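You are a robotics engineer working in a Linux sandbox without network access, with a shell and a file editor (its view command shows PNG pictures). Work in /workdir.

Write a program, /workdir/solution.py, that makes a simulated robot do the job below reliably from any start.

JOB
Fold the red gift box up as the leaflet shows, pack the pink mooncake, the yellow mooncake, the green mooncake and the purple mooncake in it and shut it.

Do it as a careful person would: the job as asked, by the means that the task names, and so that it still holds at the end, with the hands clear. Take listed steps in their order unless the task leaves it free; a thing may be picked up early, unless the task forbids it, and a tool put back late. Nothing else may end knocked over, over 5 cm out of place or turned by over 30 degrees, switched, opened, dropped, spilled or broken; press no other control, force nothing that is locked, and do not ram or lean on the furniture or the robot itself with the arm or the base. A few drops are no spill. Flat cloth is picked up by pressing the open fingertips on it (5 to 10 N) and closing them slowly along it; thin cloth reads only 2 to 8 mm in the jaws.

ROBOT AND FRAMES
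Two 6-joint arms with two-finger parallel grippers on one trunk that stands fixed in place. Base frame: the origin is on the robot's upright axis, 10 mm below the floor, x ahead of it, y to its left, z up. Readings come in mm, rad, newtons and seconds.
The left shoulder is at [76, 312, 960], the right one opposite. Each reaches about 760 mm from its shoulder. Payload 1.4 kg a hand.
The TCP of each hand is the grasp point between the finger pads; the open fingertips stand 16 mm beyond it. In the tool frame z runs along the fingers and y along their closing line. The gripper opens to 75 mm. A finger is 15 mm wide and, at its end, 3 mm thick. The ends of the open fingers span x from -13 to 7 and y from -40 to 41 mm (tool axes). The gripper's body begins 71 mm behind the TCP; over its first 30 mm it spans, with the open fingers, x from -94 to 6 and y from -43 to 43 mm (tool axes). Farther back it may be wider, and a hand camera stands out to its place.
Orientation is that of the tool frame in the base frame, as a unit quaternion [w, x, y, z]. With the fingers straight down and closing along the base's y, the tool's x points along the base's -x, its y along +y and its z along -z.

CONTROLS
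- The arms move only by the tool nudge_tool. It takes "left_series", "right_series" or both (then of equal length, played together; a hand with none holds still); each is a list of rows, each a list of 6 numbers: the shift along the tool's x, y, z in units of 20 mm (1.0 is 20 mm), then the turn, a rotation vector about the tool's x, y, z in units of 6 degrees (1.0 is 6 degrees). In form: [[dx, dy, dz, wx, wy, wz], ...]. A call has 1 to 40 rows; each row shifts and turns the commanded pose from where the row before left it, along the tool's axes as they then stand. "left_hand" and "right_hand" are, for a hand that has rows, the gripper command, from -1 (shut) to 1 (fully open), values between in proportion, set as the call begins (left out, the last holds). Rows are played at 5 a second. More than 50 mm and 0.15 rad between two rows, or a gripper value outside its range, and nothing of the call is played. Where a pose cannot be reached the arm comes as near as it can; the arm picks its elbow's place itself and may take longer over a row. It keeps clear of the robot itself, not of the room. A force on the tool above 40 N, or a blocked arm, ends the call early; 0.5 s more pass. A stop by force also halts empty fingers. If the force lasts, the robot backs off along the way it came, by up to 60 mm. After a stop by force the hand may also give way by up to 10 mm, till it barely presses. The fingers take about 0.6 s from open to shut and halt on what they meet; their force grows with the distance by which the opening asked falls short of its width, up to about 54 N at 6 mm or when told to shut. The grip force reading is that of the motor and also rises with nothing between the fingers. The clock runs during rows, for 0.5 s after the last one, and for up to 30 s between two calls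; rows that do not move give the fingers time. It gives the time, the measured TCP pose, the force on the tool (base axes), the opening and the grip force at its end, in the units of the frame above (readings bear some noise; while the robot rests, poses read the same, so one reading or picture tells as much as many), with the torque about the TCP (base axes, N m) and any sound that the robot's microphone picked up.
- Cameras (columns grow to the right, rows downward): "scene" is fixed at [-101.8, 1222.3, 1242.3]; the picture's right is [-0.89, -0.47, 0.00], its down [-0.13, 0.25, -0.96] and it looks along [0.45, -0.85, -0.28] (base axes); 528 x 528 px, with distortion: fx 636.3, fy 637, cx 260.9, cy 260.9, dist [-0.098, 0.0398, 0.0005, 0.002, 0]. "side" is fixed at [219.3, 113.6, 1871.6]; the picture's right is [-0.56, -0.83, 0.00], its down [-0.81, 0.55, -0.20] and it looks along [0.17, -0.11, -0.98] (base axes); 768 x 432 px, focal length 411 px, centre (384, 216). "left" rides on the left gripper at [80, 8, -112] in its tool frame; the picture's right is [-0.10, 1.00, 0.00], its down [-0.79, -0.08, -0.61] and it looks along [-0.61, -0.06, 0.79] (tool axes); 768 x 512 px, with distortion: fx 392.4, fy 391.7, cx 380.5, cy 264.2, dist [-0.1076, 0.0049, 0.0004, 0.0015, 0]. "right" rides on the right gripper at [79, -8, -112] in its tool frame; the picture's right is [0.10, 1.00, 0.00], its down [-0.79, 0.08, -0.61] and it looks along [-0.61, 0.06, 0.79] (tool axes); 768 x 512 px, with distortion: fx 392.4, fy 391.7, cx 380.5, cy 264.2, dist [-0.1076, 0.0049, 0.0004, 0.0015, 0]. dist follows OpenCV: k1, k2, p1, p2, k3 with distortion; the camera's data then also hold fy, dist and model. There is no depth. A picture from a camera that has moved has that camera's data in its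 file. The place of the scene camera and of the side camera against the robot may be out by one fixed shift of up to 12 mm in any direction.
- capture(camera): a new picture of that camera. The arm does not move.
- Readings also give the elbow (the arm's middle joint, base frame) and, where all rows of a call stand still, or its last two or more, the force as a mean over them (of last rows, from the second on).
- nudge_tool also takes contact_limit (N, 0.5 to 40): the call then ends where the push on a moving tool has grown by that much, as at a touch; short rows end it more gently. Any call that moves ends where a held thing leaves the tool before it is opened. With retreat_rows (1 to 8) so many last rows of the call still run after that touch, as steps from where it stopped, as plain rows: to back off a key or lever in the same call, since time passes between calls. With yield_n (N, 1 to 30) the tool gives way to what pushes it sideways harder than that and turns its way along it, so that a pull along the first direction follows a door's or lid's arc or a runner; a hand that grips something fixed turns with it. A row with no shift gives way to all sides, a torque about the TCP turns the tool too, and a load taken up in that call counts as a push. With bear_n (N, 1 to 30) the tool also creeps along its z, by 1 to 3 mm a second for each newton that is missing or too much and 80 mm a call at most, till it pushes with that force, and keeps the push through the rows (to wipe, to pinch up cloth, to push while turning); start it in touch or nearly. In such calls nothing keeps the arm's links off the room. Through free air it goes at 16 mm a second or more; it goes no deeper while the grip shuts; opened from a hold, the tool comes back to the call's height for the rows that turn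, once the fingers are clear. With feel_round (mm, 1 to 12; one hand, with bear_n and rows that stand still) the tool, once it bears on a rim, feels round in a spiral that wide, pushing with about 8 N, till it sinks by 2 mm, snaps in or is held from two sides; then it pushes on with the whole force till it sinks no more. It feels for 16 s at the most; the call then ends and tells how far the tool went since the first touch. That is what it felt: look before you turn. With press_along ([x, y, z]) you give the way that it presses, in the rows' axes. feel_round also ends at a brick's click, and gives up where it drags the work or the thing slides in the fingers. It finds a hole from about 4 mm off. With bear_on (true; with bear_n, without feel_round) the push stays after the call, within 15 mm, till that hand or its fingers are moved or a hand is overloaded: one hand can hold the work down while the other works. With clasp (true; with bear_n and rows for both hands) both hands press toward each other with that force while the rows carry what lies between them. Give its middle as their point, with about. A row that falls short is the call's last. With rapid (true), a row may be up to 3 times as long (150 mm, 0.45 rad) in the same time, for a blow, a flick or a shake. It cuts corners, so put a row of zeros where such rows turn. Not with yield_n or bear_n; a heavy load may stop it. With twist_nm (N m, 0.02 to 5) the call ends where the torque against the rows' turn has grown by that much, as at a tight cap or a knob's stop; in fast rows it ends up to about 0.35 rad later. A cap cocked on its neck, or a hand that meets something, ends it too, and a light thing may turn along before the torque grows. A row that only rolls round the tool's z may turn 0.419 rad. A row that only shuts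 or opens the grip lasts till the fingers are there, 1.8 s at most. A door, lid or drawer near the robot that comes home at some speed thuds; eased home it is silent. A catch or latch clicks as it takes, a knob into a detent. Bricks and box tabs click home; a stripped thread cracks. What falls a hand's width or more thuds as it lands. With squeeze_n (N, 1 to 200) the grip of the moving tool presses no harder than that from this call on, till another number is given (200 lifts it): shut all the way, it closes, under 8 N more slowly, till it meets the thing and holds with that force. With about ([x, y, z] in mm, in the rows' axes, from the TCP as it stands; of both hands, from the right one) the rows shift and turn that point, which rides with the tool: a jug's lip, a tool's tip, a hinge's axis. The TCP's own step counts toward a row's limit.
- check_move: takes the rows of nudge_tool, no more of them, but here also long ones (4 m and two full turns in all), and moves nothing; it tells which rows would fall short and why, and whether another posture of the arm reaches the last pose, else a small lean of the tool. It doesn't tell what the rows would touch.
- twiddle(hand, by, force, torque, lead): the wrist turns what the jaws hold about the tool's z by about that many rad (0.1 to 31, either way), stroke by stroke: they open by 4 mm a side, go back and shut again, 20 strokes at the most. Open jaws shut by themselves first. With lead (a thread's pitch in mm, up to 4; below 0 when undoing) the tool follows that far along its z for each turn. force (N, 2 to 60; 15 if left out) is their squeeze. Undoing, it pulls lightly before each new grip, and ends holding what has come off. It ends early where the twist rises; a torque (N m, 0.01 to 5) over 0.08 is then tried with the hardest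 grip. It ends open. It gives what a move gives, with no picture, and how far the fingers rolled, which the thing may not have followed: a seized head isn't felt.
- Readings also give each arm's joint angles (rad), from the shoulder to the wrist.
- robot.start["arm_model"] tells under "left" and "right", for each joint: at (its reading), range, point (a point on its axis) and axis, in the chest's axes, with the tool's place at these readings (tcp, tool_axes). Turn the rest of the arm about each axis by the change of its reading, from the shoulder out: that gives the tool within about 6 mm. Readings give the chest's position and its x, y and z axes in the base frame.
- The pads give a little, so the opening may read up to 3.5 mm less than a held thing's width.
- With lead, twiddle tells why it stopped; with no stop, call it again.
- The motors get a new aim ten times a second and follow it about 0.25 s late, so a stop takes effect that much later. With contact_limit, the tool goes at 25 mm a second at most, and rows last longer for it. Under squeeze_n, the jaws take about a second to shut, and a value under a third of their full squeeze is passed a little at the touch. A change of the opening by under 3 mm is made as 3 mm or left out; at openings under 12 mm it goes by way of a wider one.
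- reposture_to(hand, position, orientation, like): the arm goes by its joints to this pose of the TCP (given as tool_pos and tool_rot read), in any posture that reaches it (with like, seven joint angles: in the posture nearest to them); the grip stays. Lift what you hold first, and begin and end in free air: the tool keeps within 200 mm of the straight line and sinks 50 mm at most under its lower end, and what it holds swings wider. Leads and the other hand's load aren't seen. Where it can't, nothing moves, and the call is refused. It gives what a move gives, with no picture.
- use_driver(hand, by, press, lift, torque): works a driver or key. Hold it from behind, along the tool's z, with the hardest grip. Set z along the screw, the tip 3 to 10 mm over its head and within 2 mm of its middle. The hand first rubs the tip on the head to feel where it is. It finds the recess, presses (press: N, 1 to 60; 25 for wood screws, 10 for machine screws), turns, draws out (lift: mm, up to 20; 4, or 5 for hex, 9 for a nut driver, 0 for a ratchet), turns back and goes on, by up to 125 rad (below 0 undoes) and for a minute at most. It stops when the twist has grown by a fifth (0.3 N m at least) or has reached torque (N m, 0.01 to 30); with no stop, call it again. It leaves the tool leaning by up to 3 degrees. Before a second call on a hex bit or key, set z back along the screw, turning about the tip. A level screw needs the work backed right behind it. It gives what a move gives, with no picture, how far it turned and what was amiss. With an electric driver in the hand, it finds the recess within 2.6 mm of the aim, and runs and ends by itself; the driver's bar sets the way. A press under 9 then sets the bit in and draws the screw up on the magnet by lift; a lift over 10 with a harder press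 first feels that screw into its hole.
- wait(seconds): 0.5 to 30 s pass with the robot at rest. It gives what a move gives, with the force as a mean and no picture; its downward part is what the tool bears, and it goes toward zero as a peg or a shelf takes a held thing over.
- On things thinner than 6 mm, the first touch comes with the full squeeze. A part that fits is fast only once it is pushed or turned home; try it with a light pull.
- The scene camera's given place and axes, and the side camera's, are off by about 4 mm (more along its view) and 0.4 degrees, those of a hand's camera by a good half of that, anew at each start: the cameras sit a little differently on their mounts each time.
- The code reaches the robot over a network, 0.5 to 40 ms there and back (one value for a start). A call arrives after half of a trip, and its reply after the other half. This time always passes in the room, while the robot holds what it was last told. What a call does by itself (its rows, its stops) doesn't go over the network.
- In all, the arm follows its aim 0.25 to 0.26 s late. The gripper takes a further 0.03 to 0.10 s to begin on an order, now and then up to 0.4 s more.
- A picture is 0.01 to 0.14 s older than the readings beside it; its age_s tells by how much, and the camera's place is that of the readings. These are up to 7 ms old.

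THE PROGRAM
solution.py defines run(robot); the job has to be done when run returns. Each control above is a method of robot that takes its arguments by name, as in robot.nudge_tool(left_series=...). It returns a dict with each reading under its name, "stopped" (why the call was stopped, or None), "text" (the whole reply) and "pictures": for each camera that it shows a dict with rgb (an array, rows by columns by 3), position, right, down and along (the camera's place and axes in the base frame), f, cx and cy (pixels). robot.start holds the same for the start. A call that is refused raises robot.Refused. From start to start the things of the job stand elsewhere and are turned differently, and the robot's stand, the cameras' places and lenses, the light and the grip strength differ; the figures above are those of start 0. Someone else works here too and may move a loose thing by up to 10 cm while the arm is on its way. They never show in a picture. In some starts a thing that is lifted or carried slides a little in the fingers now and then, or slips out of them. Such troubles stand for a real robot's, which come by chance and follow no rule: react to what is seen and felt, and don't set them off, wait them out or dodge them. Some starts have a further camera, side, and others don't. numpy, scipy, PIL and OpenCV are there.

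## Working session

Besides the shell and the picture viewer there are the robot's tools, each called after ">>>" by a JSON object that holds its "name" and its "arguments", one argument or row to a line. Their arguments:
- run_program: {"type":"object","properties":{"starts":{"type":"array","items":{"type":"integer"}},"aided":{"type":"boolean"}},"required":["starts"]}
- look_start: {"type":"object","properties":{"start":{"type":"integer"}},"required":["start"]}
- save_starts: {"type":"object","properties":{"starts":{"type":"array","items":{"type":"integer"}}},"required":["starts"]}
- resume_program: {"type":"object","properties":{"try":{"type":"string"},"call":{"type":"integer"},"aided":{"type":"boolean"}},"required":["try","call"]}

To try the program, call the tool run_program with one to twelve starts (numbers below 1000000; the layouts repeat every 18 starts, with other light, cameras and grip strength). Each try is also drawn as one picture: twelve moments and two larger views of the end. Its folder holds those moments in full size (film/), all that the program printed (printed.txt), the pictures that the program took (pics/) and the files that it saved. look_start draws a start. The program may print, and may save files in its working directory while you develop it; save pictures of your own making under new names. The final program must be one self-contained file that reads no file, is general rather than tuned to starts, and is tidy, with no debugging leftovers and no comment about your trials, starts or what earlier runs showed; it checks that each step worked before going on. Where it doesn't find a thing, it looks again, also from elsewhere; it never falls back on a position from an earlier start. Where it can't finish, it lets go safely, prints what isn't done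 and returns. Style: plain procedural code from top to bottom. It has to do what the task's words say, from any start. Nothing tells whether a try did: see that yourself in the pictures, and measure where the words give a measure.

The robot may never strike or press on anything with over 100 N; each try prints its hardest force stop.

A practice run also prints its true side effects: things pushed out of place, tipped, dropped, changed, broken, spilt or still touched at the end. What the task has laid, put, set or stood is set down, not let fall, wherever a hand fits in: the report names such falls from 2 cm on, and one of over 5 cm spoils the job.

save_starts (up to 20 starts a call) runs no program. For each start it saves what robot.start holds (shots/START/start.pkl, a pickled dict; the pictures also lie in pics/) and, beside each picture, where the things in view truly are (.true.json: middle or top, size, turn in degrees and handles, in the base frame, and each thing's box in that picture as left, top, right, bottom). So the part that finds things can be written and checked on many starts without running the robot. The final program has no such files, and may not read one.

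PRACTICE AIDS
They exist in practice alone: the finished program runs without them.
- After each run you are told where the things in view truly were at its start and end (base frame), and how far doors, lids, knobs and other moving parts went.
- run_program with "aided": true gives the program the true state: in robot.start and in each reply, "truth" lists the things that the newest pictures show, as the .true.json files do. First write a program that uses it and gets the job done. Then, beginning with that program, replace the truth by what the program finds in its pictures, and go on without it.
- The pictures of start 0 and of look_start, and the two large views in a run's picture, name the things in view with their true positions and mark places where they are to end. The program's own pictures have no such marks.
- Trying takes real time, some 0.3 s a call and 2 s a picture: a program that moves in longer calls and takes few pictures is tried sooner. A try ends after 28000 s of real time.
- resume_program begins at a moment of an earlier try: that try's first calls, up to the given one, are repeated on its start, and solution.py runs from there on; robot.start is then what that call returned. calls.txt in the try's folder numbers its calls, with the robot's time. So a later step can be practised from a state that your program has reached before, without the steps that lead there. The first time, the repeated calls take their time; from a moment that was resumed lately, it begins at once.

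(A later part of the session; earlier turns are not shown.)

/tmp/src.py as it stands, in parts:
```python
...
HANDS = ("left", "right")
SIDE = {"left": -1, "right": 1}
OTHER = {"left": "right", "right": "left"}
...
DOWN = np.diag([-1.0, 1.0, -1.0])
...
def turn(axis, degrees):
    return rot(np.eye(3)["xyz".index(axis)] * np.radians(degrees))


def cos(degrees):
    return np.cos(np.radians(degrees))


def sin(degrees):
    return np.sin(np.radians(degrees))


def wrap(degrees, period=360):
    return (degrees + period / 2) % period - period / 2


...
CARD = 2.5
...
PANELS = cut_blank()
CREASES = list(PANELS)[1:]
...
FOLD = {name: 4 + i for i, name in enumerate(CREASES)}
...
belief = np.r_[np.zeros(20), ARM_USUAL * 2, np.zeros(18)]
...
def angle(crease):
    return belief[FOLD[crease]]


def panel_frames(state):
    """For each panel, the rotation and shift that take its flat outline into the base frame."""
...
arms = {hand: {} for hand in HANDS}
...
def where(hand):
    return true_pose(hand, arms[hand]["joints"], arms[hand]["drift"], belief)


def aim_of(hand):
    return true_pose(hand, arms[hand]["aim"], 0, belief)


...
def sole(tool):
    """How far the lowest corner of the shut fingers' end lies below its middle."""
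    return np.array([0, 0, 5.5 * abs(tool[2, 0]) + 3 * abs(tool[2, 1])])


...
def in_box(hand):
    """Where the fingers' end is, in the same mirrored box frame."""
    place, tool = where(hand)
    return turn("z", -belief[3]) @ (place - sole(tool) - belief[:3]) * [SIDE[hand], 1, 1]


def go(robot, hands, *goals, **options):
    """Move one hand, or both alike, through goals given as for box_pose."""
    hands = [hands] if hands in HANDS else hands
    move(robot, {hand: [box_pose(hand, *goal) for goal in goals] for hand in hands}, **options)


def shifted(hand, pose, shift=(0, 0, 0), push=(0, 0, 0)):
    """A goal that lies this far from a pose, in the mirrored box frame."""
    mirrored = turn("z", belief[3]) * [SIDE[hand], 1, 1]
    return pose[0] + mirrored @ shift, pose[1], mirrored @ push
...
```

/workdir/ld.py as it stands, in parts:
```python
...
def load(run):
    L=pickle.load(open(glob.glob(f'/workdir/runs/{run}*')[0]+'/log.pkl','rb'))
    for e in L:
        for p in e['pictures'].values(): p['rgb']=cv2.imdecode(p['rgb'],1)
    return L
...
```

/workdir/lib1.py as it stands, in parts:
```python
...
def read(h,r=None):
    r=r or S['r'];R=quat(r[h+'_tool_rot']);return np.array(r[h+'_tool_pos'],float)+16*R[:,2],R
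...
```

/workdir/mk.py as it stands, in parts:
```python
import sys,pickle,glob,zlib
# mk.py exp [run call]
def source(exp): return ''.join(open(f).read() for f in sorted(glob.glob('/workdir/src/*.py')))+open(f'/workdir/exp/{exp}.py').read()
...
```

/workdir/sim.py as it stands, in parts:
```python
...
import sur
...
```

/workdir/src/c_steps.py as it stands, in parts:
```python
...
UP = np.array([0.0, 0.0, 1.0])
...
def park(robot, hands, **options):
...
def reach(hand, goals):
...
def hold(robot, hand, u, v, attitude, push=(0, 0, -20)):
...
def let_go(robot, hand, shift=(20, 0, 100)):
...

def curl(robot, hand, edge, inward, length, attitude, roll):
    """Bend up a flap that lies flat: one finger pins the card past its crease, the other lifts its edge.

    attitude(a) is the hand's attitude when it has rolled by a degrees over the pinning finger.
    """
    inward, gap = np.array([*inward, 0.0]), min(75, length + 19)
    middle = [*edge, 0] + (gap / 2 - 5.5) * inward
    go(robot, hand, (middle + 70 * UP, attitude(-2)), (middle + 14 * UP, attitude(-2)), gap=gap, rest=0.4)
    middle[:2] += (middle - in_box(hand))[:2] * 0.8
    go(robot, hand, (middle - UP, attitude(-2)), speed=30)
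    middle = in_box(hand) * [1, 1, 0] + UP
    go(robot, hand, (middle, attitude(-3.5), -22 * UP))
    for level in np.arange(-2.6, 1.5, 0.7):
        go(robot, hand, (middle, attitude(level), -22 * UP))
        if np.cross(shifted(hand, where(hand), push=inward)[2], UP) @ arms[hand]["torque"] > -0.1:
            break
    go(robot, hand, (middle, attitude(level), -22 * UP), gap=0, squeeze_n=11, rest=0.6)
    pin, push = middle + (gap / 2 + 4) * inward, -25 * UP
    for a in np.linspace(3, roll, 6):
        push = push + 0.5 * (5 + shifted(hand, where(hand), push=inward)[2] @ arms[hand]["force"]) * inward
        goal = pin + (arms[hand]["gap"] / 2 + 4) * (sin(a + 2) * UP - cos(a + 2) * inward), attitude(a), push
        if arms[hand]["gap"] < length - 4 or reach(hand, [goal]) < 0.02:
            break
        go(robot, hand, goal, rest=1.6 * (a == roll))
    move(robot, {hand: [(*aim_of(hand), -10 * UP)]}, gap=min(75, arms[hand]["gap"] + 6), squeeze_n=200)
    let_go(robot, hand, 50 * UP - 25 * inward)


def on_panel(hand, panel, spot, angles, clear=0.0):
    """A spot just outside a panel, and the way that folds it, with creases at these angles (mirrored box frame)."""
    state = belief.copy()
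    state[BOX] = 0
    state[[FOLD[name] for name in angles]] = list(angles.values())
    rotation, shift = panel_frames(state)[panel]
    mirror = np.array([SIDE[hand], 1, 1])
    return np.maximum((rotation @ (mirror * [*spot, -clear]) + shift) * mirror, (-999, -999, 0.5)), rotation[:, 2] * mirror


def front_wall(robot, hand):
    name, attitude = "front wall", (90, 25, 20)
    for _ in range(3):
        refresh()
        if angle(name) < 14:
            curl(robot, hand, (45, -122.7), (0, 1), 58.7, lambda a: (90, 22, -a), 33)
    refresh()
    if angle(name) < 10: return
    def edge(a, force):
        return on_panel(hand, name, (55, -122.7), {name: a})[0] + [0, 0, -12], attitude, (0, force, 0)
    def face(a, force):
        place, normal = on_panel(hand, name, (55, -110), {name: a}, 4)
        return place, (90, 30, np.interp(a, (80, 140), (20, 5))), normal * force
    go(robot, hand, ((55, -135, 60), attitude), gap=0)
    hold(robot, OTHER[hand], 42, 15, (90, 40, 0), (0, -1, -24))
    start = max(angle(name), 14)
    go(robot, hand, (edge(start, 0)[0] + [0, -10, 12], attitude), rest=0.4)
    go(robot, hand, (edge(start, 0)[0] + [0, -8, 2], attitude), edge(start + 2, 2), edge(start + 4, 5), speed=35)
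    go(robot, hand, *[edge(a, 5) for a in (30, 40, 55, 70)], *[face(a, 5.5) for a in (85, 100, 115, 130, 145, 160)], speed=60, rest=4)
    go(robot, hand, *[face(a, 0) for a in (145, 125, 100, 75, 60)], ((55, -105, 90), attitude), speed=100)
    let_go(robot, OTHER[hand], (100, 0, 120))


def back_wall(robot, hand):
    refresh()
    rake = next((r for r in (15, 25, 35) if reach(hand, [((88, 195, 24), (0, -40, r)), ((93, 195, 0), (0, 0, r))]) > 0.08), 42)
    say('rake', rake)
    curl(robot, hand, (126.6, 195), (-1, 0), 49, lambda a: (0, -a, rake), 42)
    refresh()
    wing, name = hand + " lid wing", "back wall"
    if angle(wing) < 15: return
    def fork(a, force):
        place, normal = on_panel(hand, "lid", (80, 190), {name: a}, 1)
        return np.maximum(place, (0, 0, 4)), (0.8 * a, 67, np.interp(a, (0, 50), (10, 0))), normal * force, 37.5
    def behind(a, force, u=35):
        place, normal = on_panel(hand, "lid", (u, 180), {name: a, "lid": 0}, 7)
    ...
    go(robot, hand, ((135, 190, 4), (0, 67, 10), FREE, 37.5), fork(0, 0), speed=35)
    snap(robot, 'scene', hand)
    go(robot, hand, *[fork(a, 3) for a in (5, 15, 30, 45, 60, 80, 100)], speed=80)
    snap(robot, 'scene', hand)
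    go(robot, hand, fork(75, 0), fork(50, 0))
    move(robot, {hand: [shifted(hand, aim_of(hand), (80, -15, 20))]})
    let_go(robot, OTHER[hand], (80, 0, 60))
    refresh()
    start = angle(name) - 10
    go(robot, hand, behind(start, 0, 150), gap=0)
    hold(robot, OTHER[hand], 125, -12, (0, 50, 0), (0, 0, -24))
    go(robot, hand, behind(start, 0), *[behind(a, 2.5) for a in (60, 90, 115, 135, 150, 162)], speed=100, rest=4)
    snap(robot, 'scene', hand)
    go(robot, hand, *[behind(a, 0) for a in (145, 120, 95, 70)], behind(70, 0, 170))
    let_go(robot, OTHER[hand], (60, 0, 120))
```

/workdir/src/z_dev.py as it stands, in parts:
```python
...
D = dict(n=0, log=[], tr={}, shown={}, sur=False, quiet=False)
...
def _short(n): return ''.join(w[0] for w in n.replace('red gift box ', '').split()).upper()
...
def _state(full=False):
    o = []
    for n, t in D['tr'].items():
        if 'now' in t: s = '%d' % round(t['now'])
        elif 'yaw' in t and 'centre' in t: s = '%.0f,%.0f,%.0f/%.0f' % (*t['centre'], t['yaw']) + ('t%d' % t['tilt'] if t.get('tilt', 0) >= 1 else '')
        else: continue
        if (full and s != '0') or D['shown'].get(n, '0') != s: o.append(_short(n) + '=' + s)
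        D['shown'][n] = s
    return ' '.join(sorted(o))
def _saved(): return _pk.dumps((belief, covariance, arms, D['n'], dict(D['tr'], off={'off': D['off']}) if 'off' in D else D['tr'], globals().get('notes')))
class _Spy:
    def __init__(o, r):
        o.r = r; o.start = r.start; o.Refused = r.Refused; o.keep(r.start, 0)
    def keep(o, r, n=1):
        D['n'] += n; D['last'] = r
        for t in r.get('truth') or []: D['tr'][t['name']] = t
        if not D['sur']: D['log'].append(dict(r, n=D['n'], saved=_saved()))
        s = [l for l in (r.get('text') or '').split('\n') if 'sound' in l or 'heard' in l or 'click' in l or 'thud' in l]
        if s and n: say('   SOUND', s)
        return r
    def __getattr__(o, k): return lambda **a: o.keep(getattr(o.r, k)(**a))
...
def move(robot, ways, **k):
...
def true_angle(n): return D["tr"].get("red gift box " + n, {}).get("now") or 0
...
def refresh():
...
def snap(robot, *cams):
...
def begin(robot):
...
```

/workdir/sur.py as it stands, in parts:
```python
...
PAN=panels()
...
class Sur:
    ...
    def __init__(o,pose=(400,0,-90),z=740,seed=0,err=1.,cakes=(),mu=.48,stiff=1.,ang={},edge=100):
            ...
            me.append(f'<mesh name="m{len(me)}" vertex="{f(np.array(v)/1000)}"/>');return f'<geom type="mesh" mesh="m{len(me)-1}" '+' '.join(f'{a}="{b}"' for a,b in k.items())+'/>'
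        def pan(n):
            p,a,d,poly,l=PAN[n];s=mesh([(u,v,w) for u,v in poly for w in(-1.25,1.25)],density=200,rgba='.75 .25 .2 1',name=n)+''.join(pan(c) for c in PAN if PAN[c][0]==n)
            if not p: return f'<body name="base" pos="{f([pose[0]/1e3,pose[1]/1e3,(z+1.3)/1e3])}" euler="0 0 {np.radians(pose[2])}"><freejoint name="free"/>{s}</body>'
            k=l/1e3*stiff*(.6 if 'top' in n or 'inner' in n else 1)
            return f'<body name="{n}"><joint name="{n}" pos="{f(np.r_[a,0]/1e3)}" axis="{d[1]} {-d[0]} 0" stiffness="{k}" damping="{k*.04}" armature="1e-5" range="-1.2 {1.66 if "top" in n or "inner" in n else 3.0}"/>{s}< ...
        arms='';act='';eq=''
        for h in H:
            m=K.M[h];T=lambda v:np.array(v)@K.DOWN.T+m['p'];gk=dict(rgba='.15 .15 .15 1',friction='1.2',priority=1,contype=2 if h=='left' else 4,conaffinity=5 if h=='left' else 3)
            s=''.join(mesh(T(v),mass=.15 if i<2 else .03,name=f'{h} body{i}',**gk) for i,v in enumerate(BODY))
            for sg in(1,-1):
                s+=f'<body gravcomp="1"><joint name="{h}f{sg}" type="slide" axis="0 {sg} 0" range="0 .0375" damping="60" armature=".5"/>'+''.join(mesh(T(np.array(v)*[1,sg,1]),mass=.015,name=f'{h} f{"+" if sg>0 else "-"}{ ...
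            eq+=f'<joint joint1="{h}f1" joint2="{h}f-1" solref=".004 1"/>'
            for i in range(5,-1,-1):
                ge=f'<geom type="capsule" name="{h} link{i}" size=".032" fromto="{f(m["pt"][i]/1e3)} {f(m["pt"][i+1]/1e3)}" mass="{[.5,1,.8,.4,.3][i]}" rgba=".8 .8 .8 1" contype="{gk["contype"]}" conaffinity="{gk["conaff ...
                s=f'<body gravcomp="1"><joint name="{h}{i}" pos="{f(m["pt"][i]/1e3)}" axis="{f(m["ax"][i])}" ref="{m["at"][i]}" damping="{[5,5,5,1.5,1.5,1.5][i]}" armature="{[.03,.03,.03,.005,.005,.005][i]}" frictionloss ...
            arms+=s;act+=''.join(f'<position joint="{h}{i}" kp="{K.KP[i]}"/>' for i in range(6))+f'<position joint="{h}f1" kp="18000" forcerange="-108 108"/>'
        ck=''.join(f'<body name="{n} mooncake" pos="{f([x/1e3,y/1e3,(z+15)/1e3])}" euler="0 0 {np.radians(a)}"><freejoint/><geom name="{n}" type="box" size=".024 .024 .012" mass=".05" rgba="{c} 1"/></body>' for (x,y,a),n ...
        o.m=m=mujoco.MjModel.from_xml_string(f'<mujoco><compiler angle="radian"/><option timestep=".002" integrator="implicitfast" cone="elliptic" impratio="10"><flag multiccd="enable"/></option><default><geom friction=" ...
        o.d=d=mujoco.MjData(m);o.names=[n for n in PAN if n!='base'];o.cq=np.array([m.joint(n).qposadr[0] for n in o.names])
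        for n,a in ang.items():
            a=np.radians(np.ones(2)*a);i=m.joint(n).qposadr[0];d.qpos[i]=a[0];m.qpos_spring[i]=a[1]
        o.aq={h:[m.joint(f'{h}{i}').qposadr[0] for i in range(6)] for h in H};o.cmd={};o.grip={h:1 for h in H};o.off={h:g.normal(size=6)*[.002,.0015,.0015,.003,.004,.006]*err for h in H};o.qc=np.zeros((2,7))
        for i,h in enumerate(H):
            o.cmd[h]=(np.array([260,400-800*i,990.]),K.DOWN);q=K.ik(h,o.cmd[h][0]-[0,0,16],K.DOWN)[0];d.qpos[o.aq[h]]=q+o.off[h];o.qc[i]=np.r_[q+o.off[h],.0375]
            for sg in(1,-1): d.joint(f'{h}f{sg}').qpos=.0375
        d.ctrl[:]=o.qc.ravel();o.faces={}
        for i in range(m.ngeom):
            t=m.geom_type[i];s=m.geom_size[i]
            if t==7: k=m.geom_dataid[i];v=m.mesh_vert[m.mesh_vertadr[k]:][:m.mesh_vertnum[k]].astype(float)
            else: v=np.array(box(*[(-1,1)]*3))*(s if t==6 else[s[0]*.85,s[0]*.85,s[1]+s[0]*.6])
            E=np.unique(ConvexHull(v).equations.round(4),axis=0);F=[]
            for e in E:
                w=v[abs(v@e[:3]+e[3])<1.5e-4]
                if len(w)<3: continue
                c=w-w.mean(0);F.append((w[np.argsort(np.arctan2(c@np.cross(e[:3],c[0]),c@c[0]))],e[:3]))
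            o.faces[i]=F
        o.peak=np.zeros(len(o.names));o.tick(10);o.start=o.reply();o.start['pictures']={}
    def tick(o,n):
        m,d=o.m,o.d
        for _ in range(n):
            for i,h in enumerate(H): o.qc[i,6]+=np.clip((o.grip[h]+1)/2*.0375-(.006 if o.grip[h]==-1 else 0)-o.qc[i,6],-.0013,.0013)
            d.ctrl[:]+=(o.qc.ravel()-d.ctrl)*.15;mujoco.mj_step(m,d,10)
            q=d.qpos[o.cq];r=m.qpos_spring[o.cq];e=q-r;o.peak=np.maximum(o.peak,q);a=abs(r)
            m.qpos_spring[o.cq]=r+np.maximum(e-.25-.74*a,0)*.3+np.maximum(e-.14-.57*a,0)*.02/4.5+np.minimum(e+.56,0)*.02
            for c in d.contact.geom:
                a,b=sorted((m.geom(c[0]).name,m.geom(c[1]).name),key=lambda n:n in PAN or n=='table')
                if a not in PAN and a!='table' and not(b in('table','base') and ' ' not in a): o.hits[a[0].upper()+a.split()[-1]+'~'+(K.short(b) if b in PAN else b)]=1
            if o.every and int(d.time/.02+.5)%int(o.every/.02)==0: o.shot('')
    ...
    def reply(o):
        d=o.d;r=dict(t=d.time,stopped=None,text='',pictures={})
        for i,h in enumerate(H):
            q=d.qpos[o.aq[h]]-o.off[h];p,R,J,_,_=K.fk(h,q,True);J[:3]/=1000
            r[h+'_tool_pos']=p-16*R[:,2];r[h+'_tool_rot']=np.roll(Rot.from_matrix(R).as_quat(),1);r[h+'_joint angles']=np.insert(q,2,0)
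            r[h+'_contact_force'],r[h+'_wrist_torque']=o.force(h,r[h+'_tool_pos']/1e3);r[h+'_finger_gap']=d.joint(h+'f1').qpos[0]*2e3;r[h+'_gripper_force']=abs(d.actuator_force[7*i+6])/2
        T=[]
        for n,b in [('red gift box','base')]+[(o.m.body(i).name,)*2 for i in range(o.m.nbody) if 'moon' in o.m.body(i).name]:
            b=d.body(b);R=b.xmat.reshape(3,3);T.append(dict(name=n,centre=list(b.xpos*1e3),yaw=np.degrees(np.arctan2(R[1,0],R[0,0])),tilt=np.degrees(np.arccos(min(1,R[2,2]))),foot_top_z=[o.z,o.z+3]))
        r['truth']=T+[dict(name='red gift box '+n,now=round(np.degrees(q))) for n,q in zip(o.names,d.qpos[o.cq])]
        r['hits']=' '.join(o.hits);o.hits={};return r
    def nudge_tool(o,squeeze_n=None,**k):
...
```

```bash
cd /workdir && ./o 031; ./o 032
```

```text
== runs/031_start6
40 move r(45 -91 70)e(0 -4 -2)F(0 -2 0) GM=372,247,744/126 PM=613,218,744/-167 PM=655,-297,744/113 RGB=415,-82,733/-81 YM=468,-390,744/42 
41 move r(45 -91 14)e(-1 -4 -2)F(0 0 1)  
42 curl r(46 -87 -1)e(0 0 6)F(1 -4 7) RGB=418,-81,733/-81 
43 curl r(46 -88 1)e(4 -2 1)F(-1 2 20) RGB=418,-81,734/-81 
44 curl r(46 -88 1)e(4 2 2)F(-1 -3 26)  
45 curl r(46 -88 1)e(4 1 2)F(0 -5 26)g65.1/10 RGB=416,-80,734/-81 
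46 curl r(46 -83 4)e(5 -3 0)F(-1 -8 29)g64.9/9 FW=6 
47 curl r(46 -82 8)e(6 6 -1)F(-1 -2 24)g46.0/0 FW=0 
48 curl r(46 -82 8)e(5 3 0)F(0 -3 12)g51.7/0  
49 let_go r(50 -104 58)e(-2 0 -1)F(1 1 0)g52.0/0  
50 move r(45 -91 70)e(2 -5 1)F(-1 2 1)  
51 move r(45 -91 14)e(3 -5 -3)F(0 0 1)  
52 curl r(43 -87 -1)e(3 -1 5)F(1 -4 8) RGB=418,-79,734/-81 
53 curl r(45 -88 1)e(4 -3 1)F(0 2 20)  
54 curl r(45 -88 1)e(4 1 2)F(-1 -2 26)  
55 curl r(45 -88 1)e(5 1 2)F(1 -5 26) RGB=418,-79,733/-81 
56 curl r(45 -88 1)e(5 3 2)F(-1 -4 26)g67.1/12 RGB=418,-79,734/-81 
57 curl r(45 -84 4)e(6 -1 -1)F(-1 -8 28)g66.9/10 FW=5 RGB=418,-79,733/-81 
58 curl r(45 -83 8)e(6 1 -1)F(0 -5 30)g64.7/0 FW=2 RGB=418,-79,734/-81 
59 curl r(45 -81 12)e(8 7 -4)F(0 -3 25)g49.6/0 FW=0 RGB=417,-79,734/-81 
60 curl r(46 -81 12)e(7 4 -2)F(0 -1 11)g55.3/0  
61 let_go r(52 -102 60)e(0 0 1)F(0 2 0)g55.6/0  
62 move r(45 -91 70)e(2 -8 2)F(1 2 0)  
63 move r(45 -91 14)e(3 -4 -1)F(0 1 1)  
64 curl r(42 -88 -1)e(2 1 6)F(2 -3 6) RGB=421,-77,734/-81 
65 curl r(44 -87 1)e(4 -3 0)F(-1 1 21)  
66 curl r(44 -87 1)e(4 2 2)F(-1 -3 28)  
67 curl r(44 -87 1)e(4 2 1)F(0 -3 27)g65.2/10 RGB=419,-77,734/-81 
68 curl r(44 -82 4)e(5 -3 -2)F(0 -9 30)g65.0/9 FW=5 RGB=419,-76,734/-81 
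69 curl r(44 -81 8)e(6 -1 -1)F(-1 -5 30)g62.7/0 FW=0 RGB=419,-76,733/-81 
70 curl r(44 -79 11)e(7 10 -5)F(0 -2 25)g37.4/0 RGB=419,-77,734/-81 
71 curl r(44 -79 11)e(5 7 -3)F(1 -1 11)g43.1/0  
72 let_go r(49 -98 59)e(1 1 1)F(0 2 1)g43.4/0  
END t=0 GM=372,247,744/126 PM=613,218,744/-167 PM=655,-297,744/113 RGB=419,-77,734/-81 YM=468,-390,744/42
== runs/032_start2
rake 25
40 move l(98 195 70)e(0 -4 0)F(1 -2 0)g67.8/0 GM=393,332,758/-173 PM=507,-232,758/-104 PM=520,343,758/131 RGB=308,19,747/-83 YM=612,-121,758/-147 
41 move l(98 195 14)e(0 -3 -2)F(0 0 1)g67.8/0  
42 curl l(98 197 -1)e(1 -3 0)F(0 -2 2)g67.8/0  
43 curl l(99 194 1)e(4 -7 -9)F(-4 4 17)g67.4/0  
44 curl l(99 194 1)e(2 -4 -7)F(-1 1 20)g67.4/0  
45 curl l(99 194 1)e(3 -4 -7)F(0 1 20)g62.0/8 RGB=308,20,747/-83 
46 curl l(96 194 4)e(1 -5 -9)F(6 1 23)g62.0/8 LLW=4 
47 curl l(95 194 9)e(0 -4 -9)F(5 2 22)g61.2/14 LLW=15 
48 curl l(93 194 13)e(-2 -2 -10)F(5 1 23)g60.4/10 LLW=24 
49 curl l(91 194 17)e(-3 -1 -12)F(5 1 22)g58.6/10 LLW=35 
50 curl l(88 194 21)e(-3 0 -13)F(6 1 24)g56.4/8 LLW=44 
51 curl l(84 194 23)e(3 -1 -17)F(4 4 21)g44.8/8 LLW=45 RGB=307,17,747/-83 
52 curl l(84 194 23)e(7 0 -11)F(3 1 7)g50.2/0 LLW=24 
53 let_go l(116 194 62)e(-1 0 -1)F(-3 2 -1)g50.8/0  
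54 back_wa l(145 190 85)e(3 -2 -9)F(0 0 0)  
55 hold r(45 -25 15)e(4 -3 -3)F(1 1 2)  
56 hold r(45 -25 1)e(1 1 2)F(1 -1 4) RGB=308,19,747/-83 
57 hold r(46 -25 3)e(3 -9 -5)F(-2 1 19) RGB=309,19,747/-83 
58 back_wa l(135 190 49)e(0 -2 -1)F(1 0 2)  
59 move l(120 190 39)e(1 -1 1)F(1 1 1)  
60 move l(65 190 38)e(4 0 -3)F(2 0 1) LLW=25 RGB=309,18,747/-83 
63 move l(65 187 45)e(2 0 -1)F(1 0 -3) BW=6 L=2 
64 move l(65 178 66)e(1 0 -2)F(0 3 -4) L=7 
65 move l(66 158 94)e(0 -1 -2)F(-1 2 -4) L=8 
66 move l(68 132 117)e(0 -3 -3)F(0 3 -2) BW=45 
67 move l(70 100 133)e(0 -8 -1)F(0 2 -2) BW=62 
68 move l(74 53 140)e(1 -10 -2)F(0 4 -1) BW=82 
69 move l(77 6 131)e(2 -8 -4)F(0 3 -2) BW=102 L=5 
72 move l(73 65 140)e(1 4 -4)F(0 0 0) BW=73 L=4 
73 move l(69 122 124)e(1 0 -3)F(0 -2 1) BW=51 L=2 
74 back_wa l(149 106 144)e(0 7 -5)F(-1 -2 -1) BW=43 
75 let_go r(130 -34 56)e(-2 7 2)F(0 -1 -2) BW=42 RGB=306,14,747/-83 
76 back_wa l(150 166 57)e(0 -1 -3)F(-2 -4 1) L=0 
77 hold r(125 -12 15)e(1 -1 -1)F(0 0 2)  
78 hold r(125 -12 1)e(1 -1 -1)F(1 -2 1)  
79 hold r(126 -13 0)e(3 -1 -5)F(-1 1 20)  
80 move l(35 166 57)e(10 2 2)F(6 2 2) BW=36 LLW=35 RBE=1 RFE=3 RGB=306,14,753/-84t4 ROW=4 
81 move l(35 128 98)e(4 2 2)F(1 3 -1) BW=59 LLW=24 RBE=-2 RGB=307,13,760/-84t6 RWT=3 
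82 move l(35 71 117)e(1 -9 -3)F(0 3 -1) BW=93 L=4 LLW=25 RBE=-1 RFE=1 RGB=308,14,748/-84 ROW=0 RWT=1 
83 move l(35 21 109)e(1 -8 0)F(-1 3 0) BW=116 L=5 RGB=308,14,747/-84 
84 move l(35 -13 88)e(2 -9 -2)F(-1 3 0) BW=135 L=6 
85 move l(35 -33 65)e(0 -4 2)F(1 1 5) L=20 RBE=-4 TF=-1 
86 move l(35 -44 44)e(1 -1 4)F(5 2 10) L=27 RBE=-15 TF=-34 
89 move l(35 -27 73)e(2 0 -2)F(-1 -1 0) BW=134 L=33 RBE=-2 TF=-15 
90 move l(35 12 105)e(3 1 -6)F(1 0 1) LBE=-1 RBE=-1 
91 move l(35 61 117)e(2 0 -8)F(0 -1 1)  
92 move l(35 110 108)e(0 3 -1)F(-2 -1 1)  
93 move l(170 110 108)e(0 7 -3)F(-1 -2 0)  
94 let_go r(190 -13 115)e(1 2 -1)F(-1 -2 -1) RGB=309,13,747/-85 
END t=0 BW=134 GM=393,332,758/-173 L=33 LBE=-1 LLW=25 PM=507,-232,758/-104 PM=520,343,758/131 RBE=-1 RFE=1 RGB=309,13,747/-85 RWT=1 TF=-15 YM=612,-121,758/-147
```

```bash
cd /workdir && ls runs/032_start2/film | head -20; python3 - <<'E'
import cv2,glob,numpy as np
im=cv2.imread('runs/032_start2/film.png');print(im.shape)
E
for r in runs/0{02,03,04,05,06,07,08,09,10,11,12}*; do echo $r; tail -2 $r/out.txt 2>/dev/null | cut -c1-250; done
```

```text
00_54s.png
01_70s.png
02_76s.png
03_90s.png
04_97s.png
05_102s.png
06_104s.png
07_116s.png
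08_123s.png
09_131s.png
10_139s.png
11_139s.png
(1000, 1280, 3)
runs/002_start2
runs/003_start2
43  r cmd [ 338. -228.  799.] err [-0.2 -0.1  1.2] [-0.6 -0.4 -0.5] F [-2.3, -0.1, 0.0] g 0.0   B[308, 9, 747] y-83 t0
44  r cmd [ 338. -228.  799.] err [-1.8 -0.3  1.6] [-0.6 -0.3 -0.1] F [-2.5, 0.3, -0.1] g 0.0   B[308, 9, 747] y-83 t0
runs/004_start2
34  r (240 -0 40) e (1.1 1.1 0.1) F (-1 -2 0) g0.0   B308,19,747 y-83 t0
35  r (240 -0 40) e (1.2 0.0 0.1) F (-1 -2 1) g0.0   B308,19,747 y-83 t0
runs/005_start2
49  r (178 0 40) e (-0.7 3.0 -2.5) F (5 -1 -2) g75.0   B307,19,747 y-83 t0 RIW=2 ROW=3 RWT=2
50  r (193 0 57) e (0.7 1.1 -1.8) F (-1 0 -1) g74.8   B307,19,747 y-83 t0 RIW=1 ROW=0 RWT=1
runs/006_start2
36  r (93 -0 29) e (2.4 0.5 -3.2) F (0 -0 2) g0.0   B308,19,747 y-83 t0 RIW=1 RWT=0
37  r (93 -0 29) e (1.4 0.6 -2.0) F (-1 1 1) g0.0   B308,19,747 y-83 t0 RIW=1 RWT=0
runs/007_start2
36  r (91 0 160) e (5.0 3.3 -2.1) F (-1 -1 -2) g30.0   B308,19,747 y-83 t0 RIW=1 ROW=0 RWT=1
37  r (91 0 160) e (4.8 2.2 -1.6) F (-0 -2 -1) g30.0   B308,19,747 y-83 t0 RIW=1 ROW=0 RWT=1
runs/008_start2
47  r (106 85 22) e (-14.6 -2.7 -3.6) F (1 -0 -1) g59.6   B308,19,747 y-83 t0
48  r (130 85 22) e (-3.4 1.1 -3.8) F (-2 2 -1) g59.6   B308,19,747 y-83 t0
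runs/009_start2
IK 377.7425663526399 (0.80 2.06 0.03 1.54 1.44 0.68)
37  r (-8 -0 167) e (-25.9 75.2 -148.6) F (-1 -0 0) g43.8   B317,3,747 y-87 t0 LBE=0.1 LLW=0.1 RBE=3.1
runs/010_start2
41  r (165 0 137) e (0.5 0.4 -1.0) F (-1 0 -2) g0.0   B308,19,747 y-83 t0 ROW=0.1 RWT=-0.2
42  r (165 0 137) e (0.0 0.6 0.7) F (-0 1 -1) g0.0   B308,19,747 y-83 t0 ROW=0.1 RWT=-0.2
runs/011_start2
43  r (166 0 137) e (0.4 0.7 -0.1) F (-0 -0 -1) g0.0   B308,19,747 y-83 t0 RIW=1.3 ROW=42.2 RWT=7.9
44  r (166 0 137) e (0.5 -0.2 0.6) F (-1 0 -1) g0.0   B308,19,747 y-83 t0 RIW=1.3 ROW=42.2 RWT=7.9
runs/012_start2
46  r (127 85 35) e (-0.2 1.0 -1.4) F (-2 3 -0) g0.0   B308,19,747 y-83 t0 RBE=28.4
47  r (52 85 45) e (-1.6 0.7 2.3) F (2 -2 0) g0.0   B308,19,747 y-83 t0 RBE=60.3
```

View /workdir/runs/032_start2/film.png

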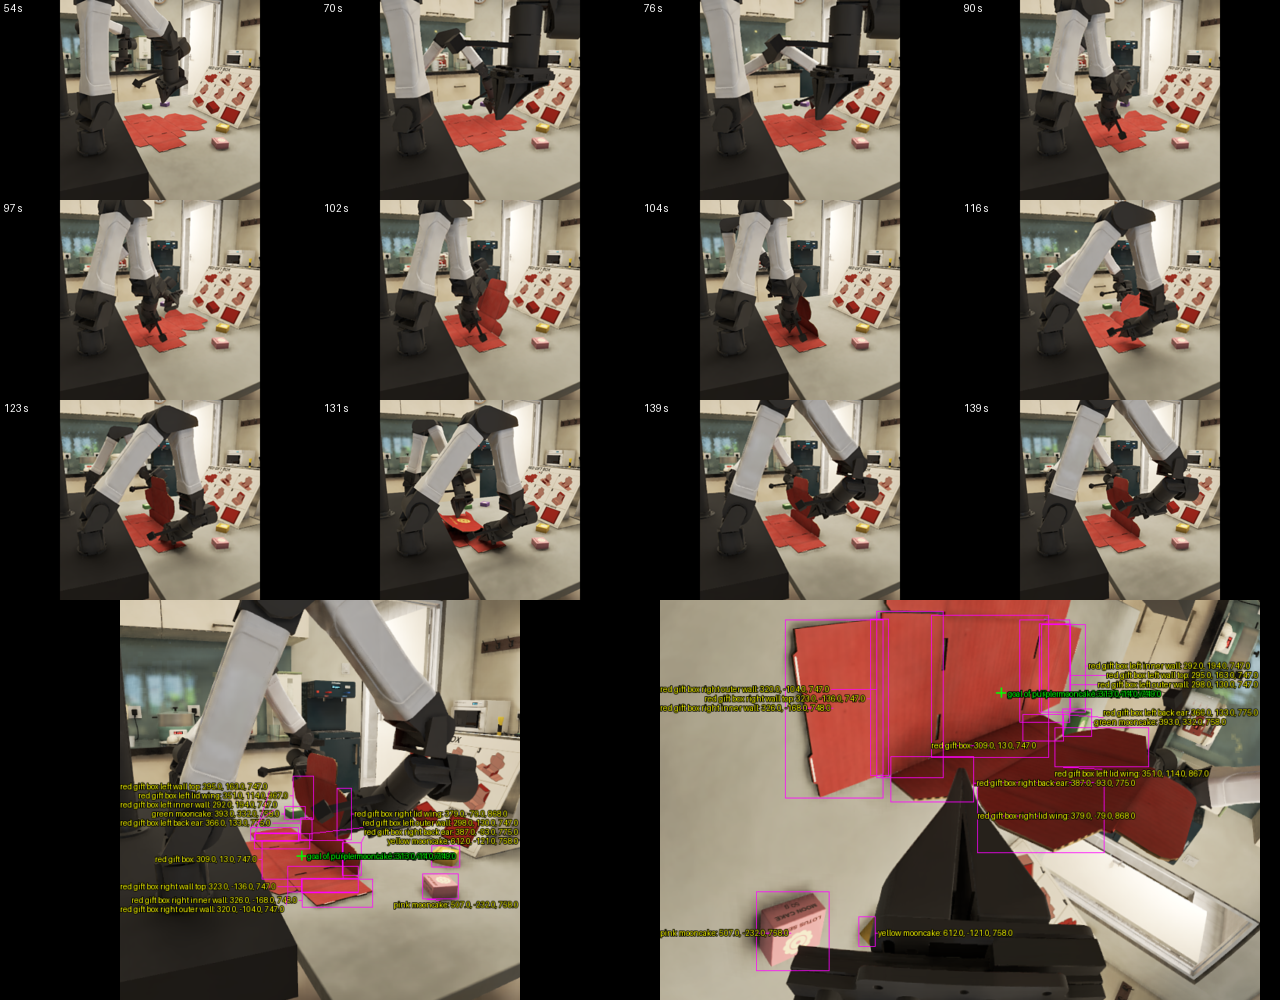

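```bash
cd /workdir
python3 - <<'E'
import pickle,glob,numpy as np
C={}
for f in glob.glob('runs/014*/log.pkl'):
    for e in pickle.load(open(f,'rb')):
        T={t['name']:t for t in e.get('truth') or []}
        if 'red gift box' not in T: continue
        b=T['red gift box'];a=np.radians(b['yaw']);R=np.array([[np.cos(a),np.sin(a)],[-np.sin(a),np.cos(a)]])
        for n,t in T.items():
            if 'now' in t: C.setdefault(n[13:],[]).append(R@(np.array(t['centre'][:2])-b['centre'][:2]));last=t
for n,c in C.items(): print(n,np.mean(c,0).round(1),len(c))
print(last,b)
E
```

```text
left inner wall [-181.6   -1. ] 109
left front ear [-113.   -92.2] 123
left wall top [-150.    -0.8] 110
left outer wall [-117.8   -0.8] 138
front wall [  0.4 -92.8] 150
right front ear [113.9 -91.3] 122
left back ear [-114.1   91.3] 117
right outer wall [117.5   0.4] 142
right wall top [149.8   0.4] 97
right inner wall [181.3   0.7] 68
back wall [-0.3 93. ] 143
left lid wing [-99.3 185.7] 62
lid [ -0.8 184.3] 70
right back ear [112.7  92.5] 70
right lid wing [ 97.4 186.9] 39
{'name': 'red gift box left lid wing', 'centre': [655.0, 100.0, 748.0], 'handles': [[669.0, 119.0, 748.0]], 'moves': 'turns', 'axis': [1.0, -0.02, 0.0], 'pivot': [651.0, 79.0, 748.0], 'now': 0.0, 'shut_open': [90.0, 0.0]} {'name': 'red gift box', 'centre': [467.0, 5.0, 748.0], 'size': [176.0, 128.0, 3.0], 'yaw': -91.0, 'tilt': 0, 'foot_top_z': [746.0, 750.0]}
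```

```bash
cd /workdir && python3 - <<'E'
s=open('src/z_dev.py').read()
s=s.replace("class _Spy:",'''_MID = {'inner wall': (181.5, 0), 'front ear': (113.5, -91.8), 'back ear': (113.5, 91.8), 'wall top': (150, 0), 'outer wall': (117.6, 0), 'front wall': (0, -93), 'back wall': (0, 93), 'lid wing': (98.3, 186.3), 'lid': (0, 184.3), 'tuck flap': (0, 272)}
def _infer(truth):
    T = {t['name'][13:]: t for t in truth if 'now' in t}; B = D['tr'].get('red gift box')
    if D['sur'] or not T or not B or B.get('tilt', 0) > 1: return
    up = lambda n: [] if n == 'floor' else [n] + up(PANELS[n][0])
    hid = sorted({p for n in T for p in up(n)} - set(T))
    if not hid: return
    st = np.zeros(68); st[:4] = *B['centre'][:2], B['centre'][2] - 1.25, B['yaw']
    for n in CREASES: st[FOLD[n]] = true_angle(n)
    ix = [FOLD[n] for n in hid]; x0 = st[ix].copy()
    def res(x):
        st[ix] = x; F = panel_frames(st); r = [(x - x0) * .03]
        for n, t in T.items():
            u, v = _MID[n.replace('left ', '').replace('right ', '')]; r.append(F[n][0] @ [-u if 'left' in n else u, v, 0] + F[n][1] - t['centre'])
        return np.concatenate(r)
    for n, x, o in zip(hid, least_squares(res, x0, max_nfev=8).x, x0):
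        if abs(x - o) > 3: D['tr']['red gift box ' + n] = dict(name=n, now=x)
class _Spy:''')
s=s.replace("        if not D['sur']: D['log'].append","        _infer(r.get('truth') or [])\n        if not D['sur']: D['log'].append")
s=s.replace("        if (full and s != '0') or D['shown'].get(n, '0') != s: o.append(_short(n) + '=' + s)\n        D['shown'][n] = s","""        v = np.array([t['now']] if 'now' in t else [*t['centre'], t['yaw'], t.get('tilt', 0)])
        if (full and s != '0') or np.abs(v - D['shown'].get(n, 0)).max() > (1.5 if 'now' in t else 2.5): o.append(_short(n) + '=' + s); D['shown'][n] = v""")
open('src/z_dev.py','w').write(s)

s=open('sur.py').read()
a=s.index("            q=d.qpos[o.cq];r=");b=s.index("            for c in d.contact.geom")
s=s[:a]+'''            q=d.qpos[o.cq];r=m.qpos_spring[o.cq];o.peak=np.maximum(o.peak,q)
            r=np.maximum(r,np.where(q>=o.peak,.5*(q-.17),-9))+np.maximum(np.minimum(.6*q,.8*(q-.17))-r,0)*.02/3+np.minimum(q-r+.56,0)*.02
            m.qpos_spring[o.cq]=r;m.jnt_stiffness[o.cj]=o.My*(.85+.1*abs(q))/np.maximum(.2,np.where(q>r,np.maximum(q-r,.6*(o.peak-r)),np.maximum(r-q,.4)))
'''+s[b:]
s=s.replace("        for n,a in ang.items():","        o.cj=[m.joint(n).id for n in o.names];o.My=np.array([PAN[n][4]/1e3*stiff*(1.9 if PAN[n][2][1] else 1.2) for n in o.names])\n        for n,a in ang.items():")
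s=s.replace("o.peak=np.zeros(len(o.names))","o.peak=m.qpos_spring[o.cq]/.58").replace("friction='1.2'","friction=fmu").replace("mu=.48,","mu=.48,fmu=.8,")
s=s.replace("o.hits[a[0].upper()+a.split()[-1]+'~'","o.hits[a[0].upper()+a.split()[-1].replace('+','').replace('-','')+'~'")
s=s.replace("r['hits']=' '.join(o.hits)","r['hits']=' '.join(h for h in o.hits if h[1:]!='f0~B')")
open('sur.py','w').write(s)

s=open('src/c_steps.py').read()
a=s.index("def curl(");b=s.index("def on_panel")
s=s[:a]+'''def curl(robot, hand, edge, inward, length, attitude, roll, press):
    """Bend up a flap that lies flat: one finger pins the card past its crease, the other lifts its edge.

    attitude(a) is the hand's attitude when it has rolled by a degrees over the pinning finger.
    """
    inward, gap = np.array([*inward, 0.0]), min(75, length + 19)
    middle, push = [*edge, 0] + (gap / 2 - 5.5) * inward, -press * UP
    along = shifted(hand, where(hand), push=inward)[2]
    go(robot, hand, (middle + 70 * UP, attitude(-2)), (middle + 14 * UP, attitude(-2)), gap=gap, rest=0.4)
    middle[:2] += (middle - in_box(hand))[:2] * 0.5
    go(robot, hand, (middle - UP, attitude(-2)), speed=30)
    middle = in_box(hand) * [1, 1, 0] + UP
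    go(robot, hand, (middle, attitude(-3.5), push))
    for level in np.arange(-2.6, 1.5, 0.7):
        go(robot, hand, (middle, attitude(level), push))
        if np.cross(along, UP) @ arms[hand]["torque"] > -0.1:
            break
    go(robot, hand, (middle, attitude(level), push), gap=0, squeeze_n=6 + press / 5, rest=0.6)
    pin = middle + (gap / 2 + 4) * inward
    for a in np.linspace(3, roll, 6):
        push = push + 0.5 * (np.interp(a, (8, 16), (3, 5)) + along @ arms[hand]["force"]) * inward
        goal = pin + (arms[hand]["gap"] / 2 + 4) * (sin(a + 2) * UP - cos(a + 2) * inward), attitude(a), push - a / 10 * UP
        if arms[hand]["gap"] < length - 4 or reach(hand, [goal]) < 0.02:
            break
        go(robot, hand, goal, rest=1.6 * (a == roll))
    move(robot, {hand: [(*aim_of(hand), -10 * UP)]}, gap=min(75, arms[hand]["gap"] + 6), squeeze_n=200)
    let_go(robot, hand, 50 * UP - 25 * inward)


def drag(robot, x, y, heading):
    """Slide the blank over the table under a fingertip of each hand."""
    swing, start = wrap(heading - belief[3]), belief[:3].copy()
    def way(hand, share, height=0.0, push=0.0):
        spot = lambda t: start + t * (np.r_[x, y, start[2]] - start) + turn("z", swing * (t - 0.5)) @ [0, -108 * SIDE[hand], 0]
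        ahead = spot(share + 0.01) - spot(share)
        tool = turn("x", 35 * SIDE[hand]) @ turn("z", 90 * SIDE[hand]) @ DOWN
        return spot(share) + sole(tool) + (CARD + height) * UP, tool, push * (0.45 * ahead / (np.linalg.norm(ahead) + 1e-6) - UP)
    move(robot, {hand: [way(hand, 0, 120), way(hand, 0, 14)] for hand in HANDS}, gap=0, rest=0.2)
    move(robot, {hand: [way(hand, 0, -2), (*way(hand, 0)[:2], -9 * UP)] for hand in HANDS}, speed=35)
    move(robot, {hand: [way(hand, share, 0, 9) for share in np.linspace(0, 1, 7)] for hand in HANDS}, speed=70)
    move(robot, {hand: [(*where(hand), -8 * UP), (*way(hand, 1, 4),), way(hand, 1, 120)] for hand in HANDS})


'''+s[b:]
s=s.replace("curl(robot, hand, (45, -122.7), (0, 1), 58.7, lambda a: (90, 22, -a), 33)","curl(robot, hand, (45, -122.7), (0, 1), 58.7, lambda a: (90, 3, -a), *((15, 15) if angle(name) < 2.5 else (33, 22)))")
s=s.replace("(0, -a, rake), 42)","(0, -a, rake), 36, 22)")
s=s.replace("hold(robot, OTHER[hand], 125, -12, (0, 50, 0)","hold(robot, OTHER[hand], 135, -18, (25, 50, 0)").replace("(60, 90, 115, 135, 150, 162)","(60, 90, 115, 135, 150)").replace("start = angle(name) - 10","start = angle(name) - 6").replace("behind(start, 0), *[behind(a, 2.5)","behind(start, 0, 55), *[behind(a, 2.5)").replace("for a in (145, 120, 95, 70)], behind(70","for a in (125, 95, 70)], behind(70")
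s=s.replace("(85, 100, 115, 130, 145, 160)","(85, 100, 115, 130, 150)").replace("(145, 125, 100, 75, 60)","(125, 100, 75, 60)")
s+='''

def ears(robot, hand):
    def sweep(end, a, force):
        name = f"{hand} {end} ear"
        place, normal = on_panel(hand, name, (128, 97 * (1 if end == "back" else -1)), {name: a}, 6)
        if end == "front":
            return place, (90, 40, np.interp(a, (0, 160), (10, -10))), normal * force
        return place, [np.interp(a, (0, 90, 160), key) for key in ((0, 10, 70), (58, 50, 25), (0, 15, 42))], normal * force
    go(robot, hand, ((150, -100, 90), (90, 40, 10)), gap=0)
    hold(robot, OTHER[hand], 50, -25, (0, 20, 15), (0, 0, -22))
    for end in ("front", "back"):
        go(robot, hand, *([((180, 0, 90), (40, 50, 10)), ((185, 95, 45), (0, 58, 0))] if end == "back" else []), sweep(end, -20, 0))
        go(robot, hand, *[sweep(end, a, 1.5) for a in (0, 30, 60, 90, 115, 140, 160)], speed=80, rest=3)
        snap(robot, 'side', hand)
        go(robot, hand, *[sweep(end, a, 0) for a in (130, 100, 70)], speed=100)
    move(robot, {hand: [shifted(hand, aim_of(hand), (50, 0, 60))]})
    let_go(robot, OTHER[hand], (30, 0, 100))
'''
open('src/c_steps.py','w').write(s)
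E
cat > exp/h2.py <<'E'
SETUP=dict(pose=(390,0,-90),ang={'front wall':83,'back wall':83,'left lid wing':24})
def main(robot):
    begin(robot)
    D['split']=('ears',)
    ears(robot,'right')
E
cat > exp/h1.py <<'E'
def main(robot):
    if not globals().get('SAVED'): begin(robot)
    if belief[0]<350:
        back_wall(robot,'left');park(robot,HANDS);snap(robot,'side');refresh()
        drag(robot,395,0,-90);park(robot,HANDS);snap(robot,'side');refresh()
    D['split']=('front_wall','ears')
    front_wall(robot,'right');park(robot,HANDS);snap(robot,'side');refresh()
E
python3 sim.py h2 "sel=slice(-24,None,2)" | cut -c1-170| tail -32
```

```text
1 park l(430 -160 220)e(-1 0 1)F(0 -1 0) r(430 -160 220)e(-1 -1 0)F(0 0 0) BW=83 FW=83 LLW=24 RGB=390,0,741/-90 
2 ears r(150 -100 90)e(2 -2 -2)F(1 1 1)  
3 hold l(50 -25 15)e(1 -1 -1)F(0 1 0)  
4 hold l(50 -25 1)e(1 -2 1)F(2 0 6)  
5 hold l(51 -27 2)e(0 0 0)F(1 -1 27)  
6 ears r(123 -88 32)e(1 -3 -2)F(0 0 0)  
7 move r(128 -74 33)e(-2 10 5)F(0 -1 0) FW=87 RFE=5 Rf0~RFE
8 move r(125 -52 36)e(0 6 2)F(2 -2 1) FW=89 RFE=24 Rf0~RFE
9 move r(112 -34 38)e(-1 8 3)F(2 0 0) FW=85 RFE=60 RGB=392,3,741/-88 Rf0~RFE
10 move r(91 -26 39)e(-3 7 4)F(2 1 1) FW=83 RFE=88 Rf0~RFE
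11 move r(73 -27 39)e(-3 6 4)F(1 1 2) RFE=113 Rf0~RFE
12 move r(56 -36 38)e(-3 3 3)F(1 1 2) FW=81 RFE=138 Rf0~RFE
13 move r(47 -48 36)e(-2 -2 2)F(1 1 2) RFE=160 Rf0~RFE
14 move r(62 -32 38)e(1 5 2)F(1 1 1) FW=83 RFE=120 RGB=390,6,741/-88 Rf0~RFE
15 move r(84 -25 39)e(1 -1 0)F(0 0 1) RFE=92 Rf0~RFE
16 move r(105 -30 39)e(0 -2 0)F(0 -1 0) RFE=88 Rf0~RFE
17 move r(180 0 90)e(1 2 1)F(1 -1 0)  
18 move r(185 95 45)e(1 1 -1)F(-1 1 1) RGB=391,8,741/-87 
19 move r(123 88 32)e(0 -1 1)F(0 0 0)  Rf0~RBE
20 move r(128 74 33)e(-1 -2 2)F(0 1 1) BW=87 RBE=11 Rf0~RBE
21 move r(125 52 36)e(0 -10 7)F(4 -1 2) RBE=31 Rf0~RBE
22 move r(112 34 38)e(-4 -8 2)F(0 -1 0) BW=83 RBE=15 Rf0~RBE
23 move r(91 26 39)e(-4 -3 3)F(0 0 -1)  
24 move r(73 27 39)e(-6 2 6)F(0 0 0) RGB=391,11,741/-86 
25 move r(56 36 38)e(-6 5 6)F(1 1 0)  
26 move r(47 48 36)e(-5 8 7)F(0 0 0)  
27 move r(62 32 38)e(1 1 1)F(1 0 -1) RGB=392,14,741/-85 
28 move r(84 25 39)e(1 2 -1)F(1 1 0)  
29 move r(105 30 39)e(1 2 -1)F(1 0 0)  
30 ears r(155 30 99)e(0 2 1)F(0 -1 1)  
31 let_go l(87 -28 101)e(-1 1 1)F(1 0 0)  Lbody0~LLW
END t=47 BW=83 FW=83 LLW=24 RBE=15 RFE=88 RGB=393,16,741/-85
```

```bash
cd /workdir && sed -i 's/(128, 97 \* (1 if end == "back" else -1))/(126, 86 if end == "back" else -93)/' src/c_steps.py && python3 mk.py h1 014_start2 39 014_start6 39 014_start16 39; python3 sim.py h2 "sel=slice(-14,-2)" | cut -c1-170| tail -15
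```

```text
18 move r(185 95 45)e(1 1 -1)F(-1 1 1) RGB=391,9,741/-87 
19 move r(121 86 21)e(0 0 3)F(0 0 0)  Rf0~RBE
20 move r(126 73 22)e(-1 -2 1)F(0 1 1) BW=86 RBE=13 Rf1~RBE Rf0~RBE
21 move r(124 52 25)e(-2 -6 2)F(1 0 0) RBE=38 Rf0~RBE
22 move r(111 35 27)e(-2 -13 1)F(1 -1 -1) BW=83 RBE=58 Rf0~RBE
23 move r(91 26 28)e(-3 -13 4)F(0 0 -1) RBE=30 Rf0~RBE Rf1~RBE
24 move r(73 27 28)e(-6 3 6)F(0 0 0)  Rf3~RLW
25 move r(58 36 27)e(-6 5 6)F(1 1 0) RGB=391,12,741/-86 
26 move r(49 47 25)e(-5 8 7)F(0 0 0)  
27 move r(64 32 27)e(1 1 1)F(1 0 -1)  
28 move r(84 26 28)e(1 2 -1)F(1 1 0) RGB=392,15,741/-85 
29 move r(105 31 28)e(1 2 -1)F(1 0 0)  Rf1~RBE
30 ears r(155 31 88)e(0 2 1)F(0 -1 1)  
31 let_go l(87 -28 101)e(-1 1 1)F(1 0 0)  Lbody0~LLW
END t=47 BW=83 FW=83 LLW=24 RBE=31 RFE=88 RGB=393,16,741/-85
```

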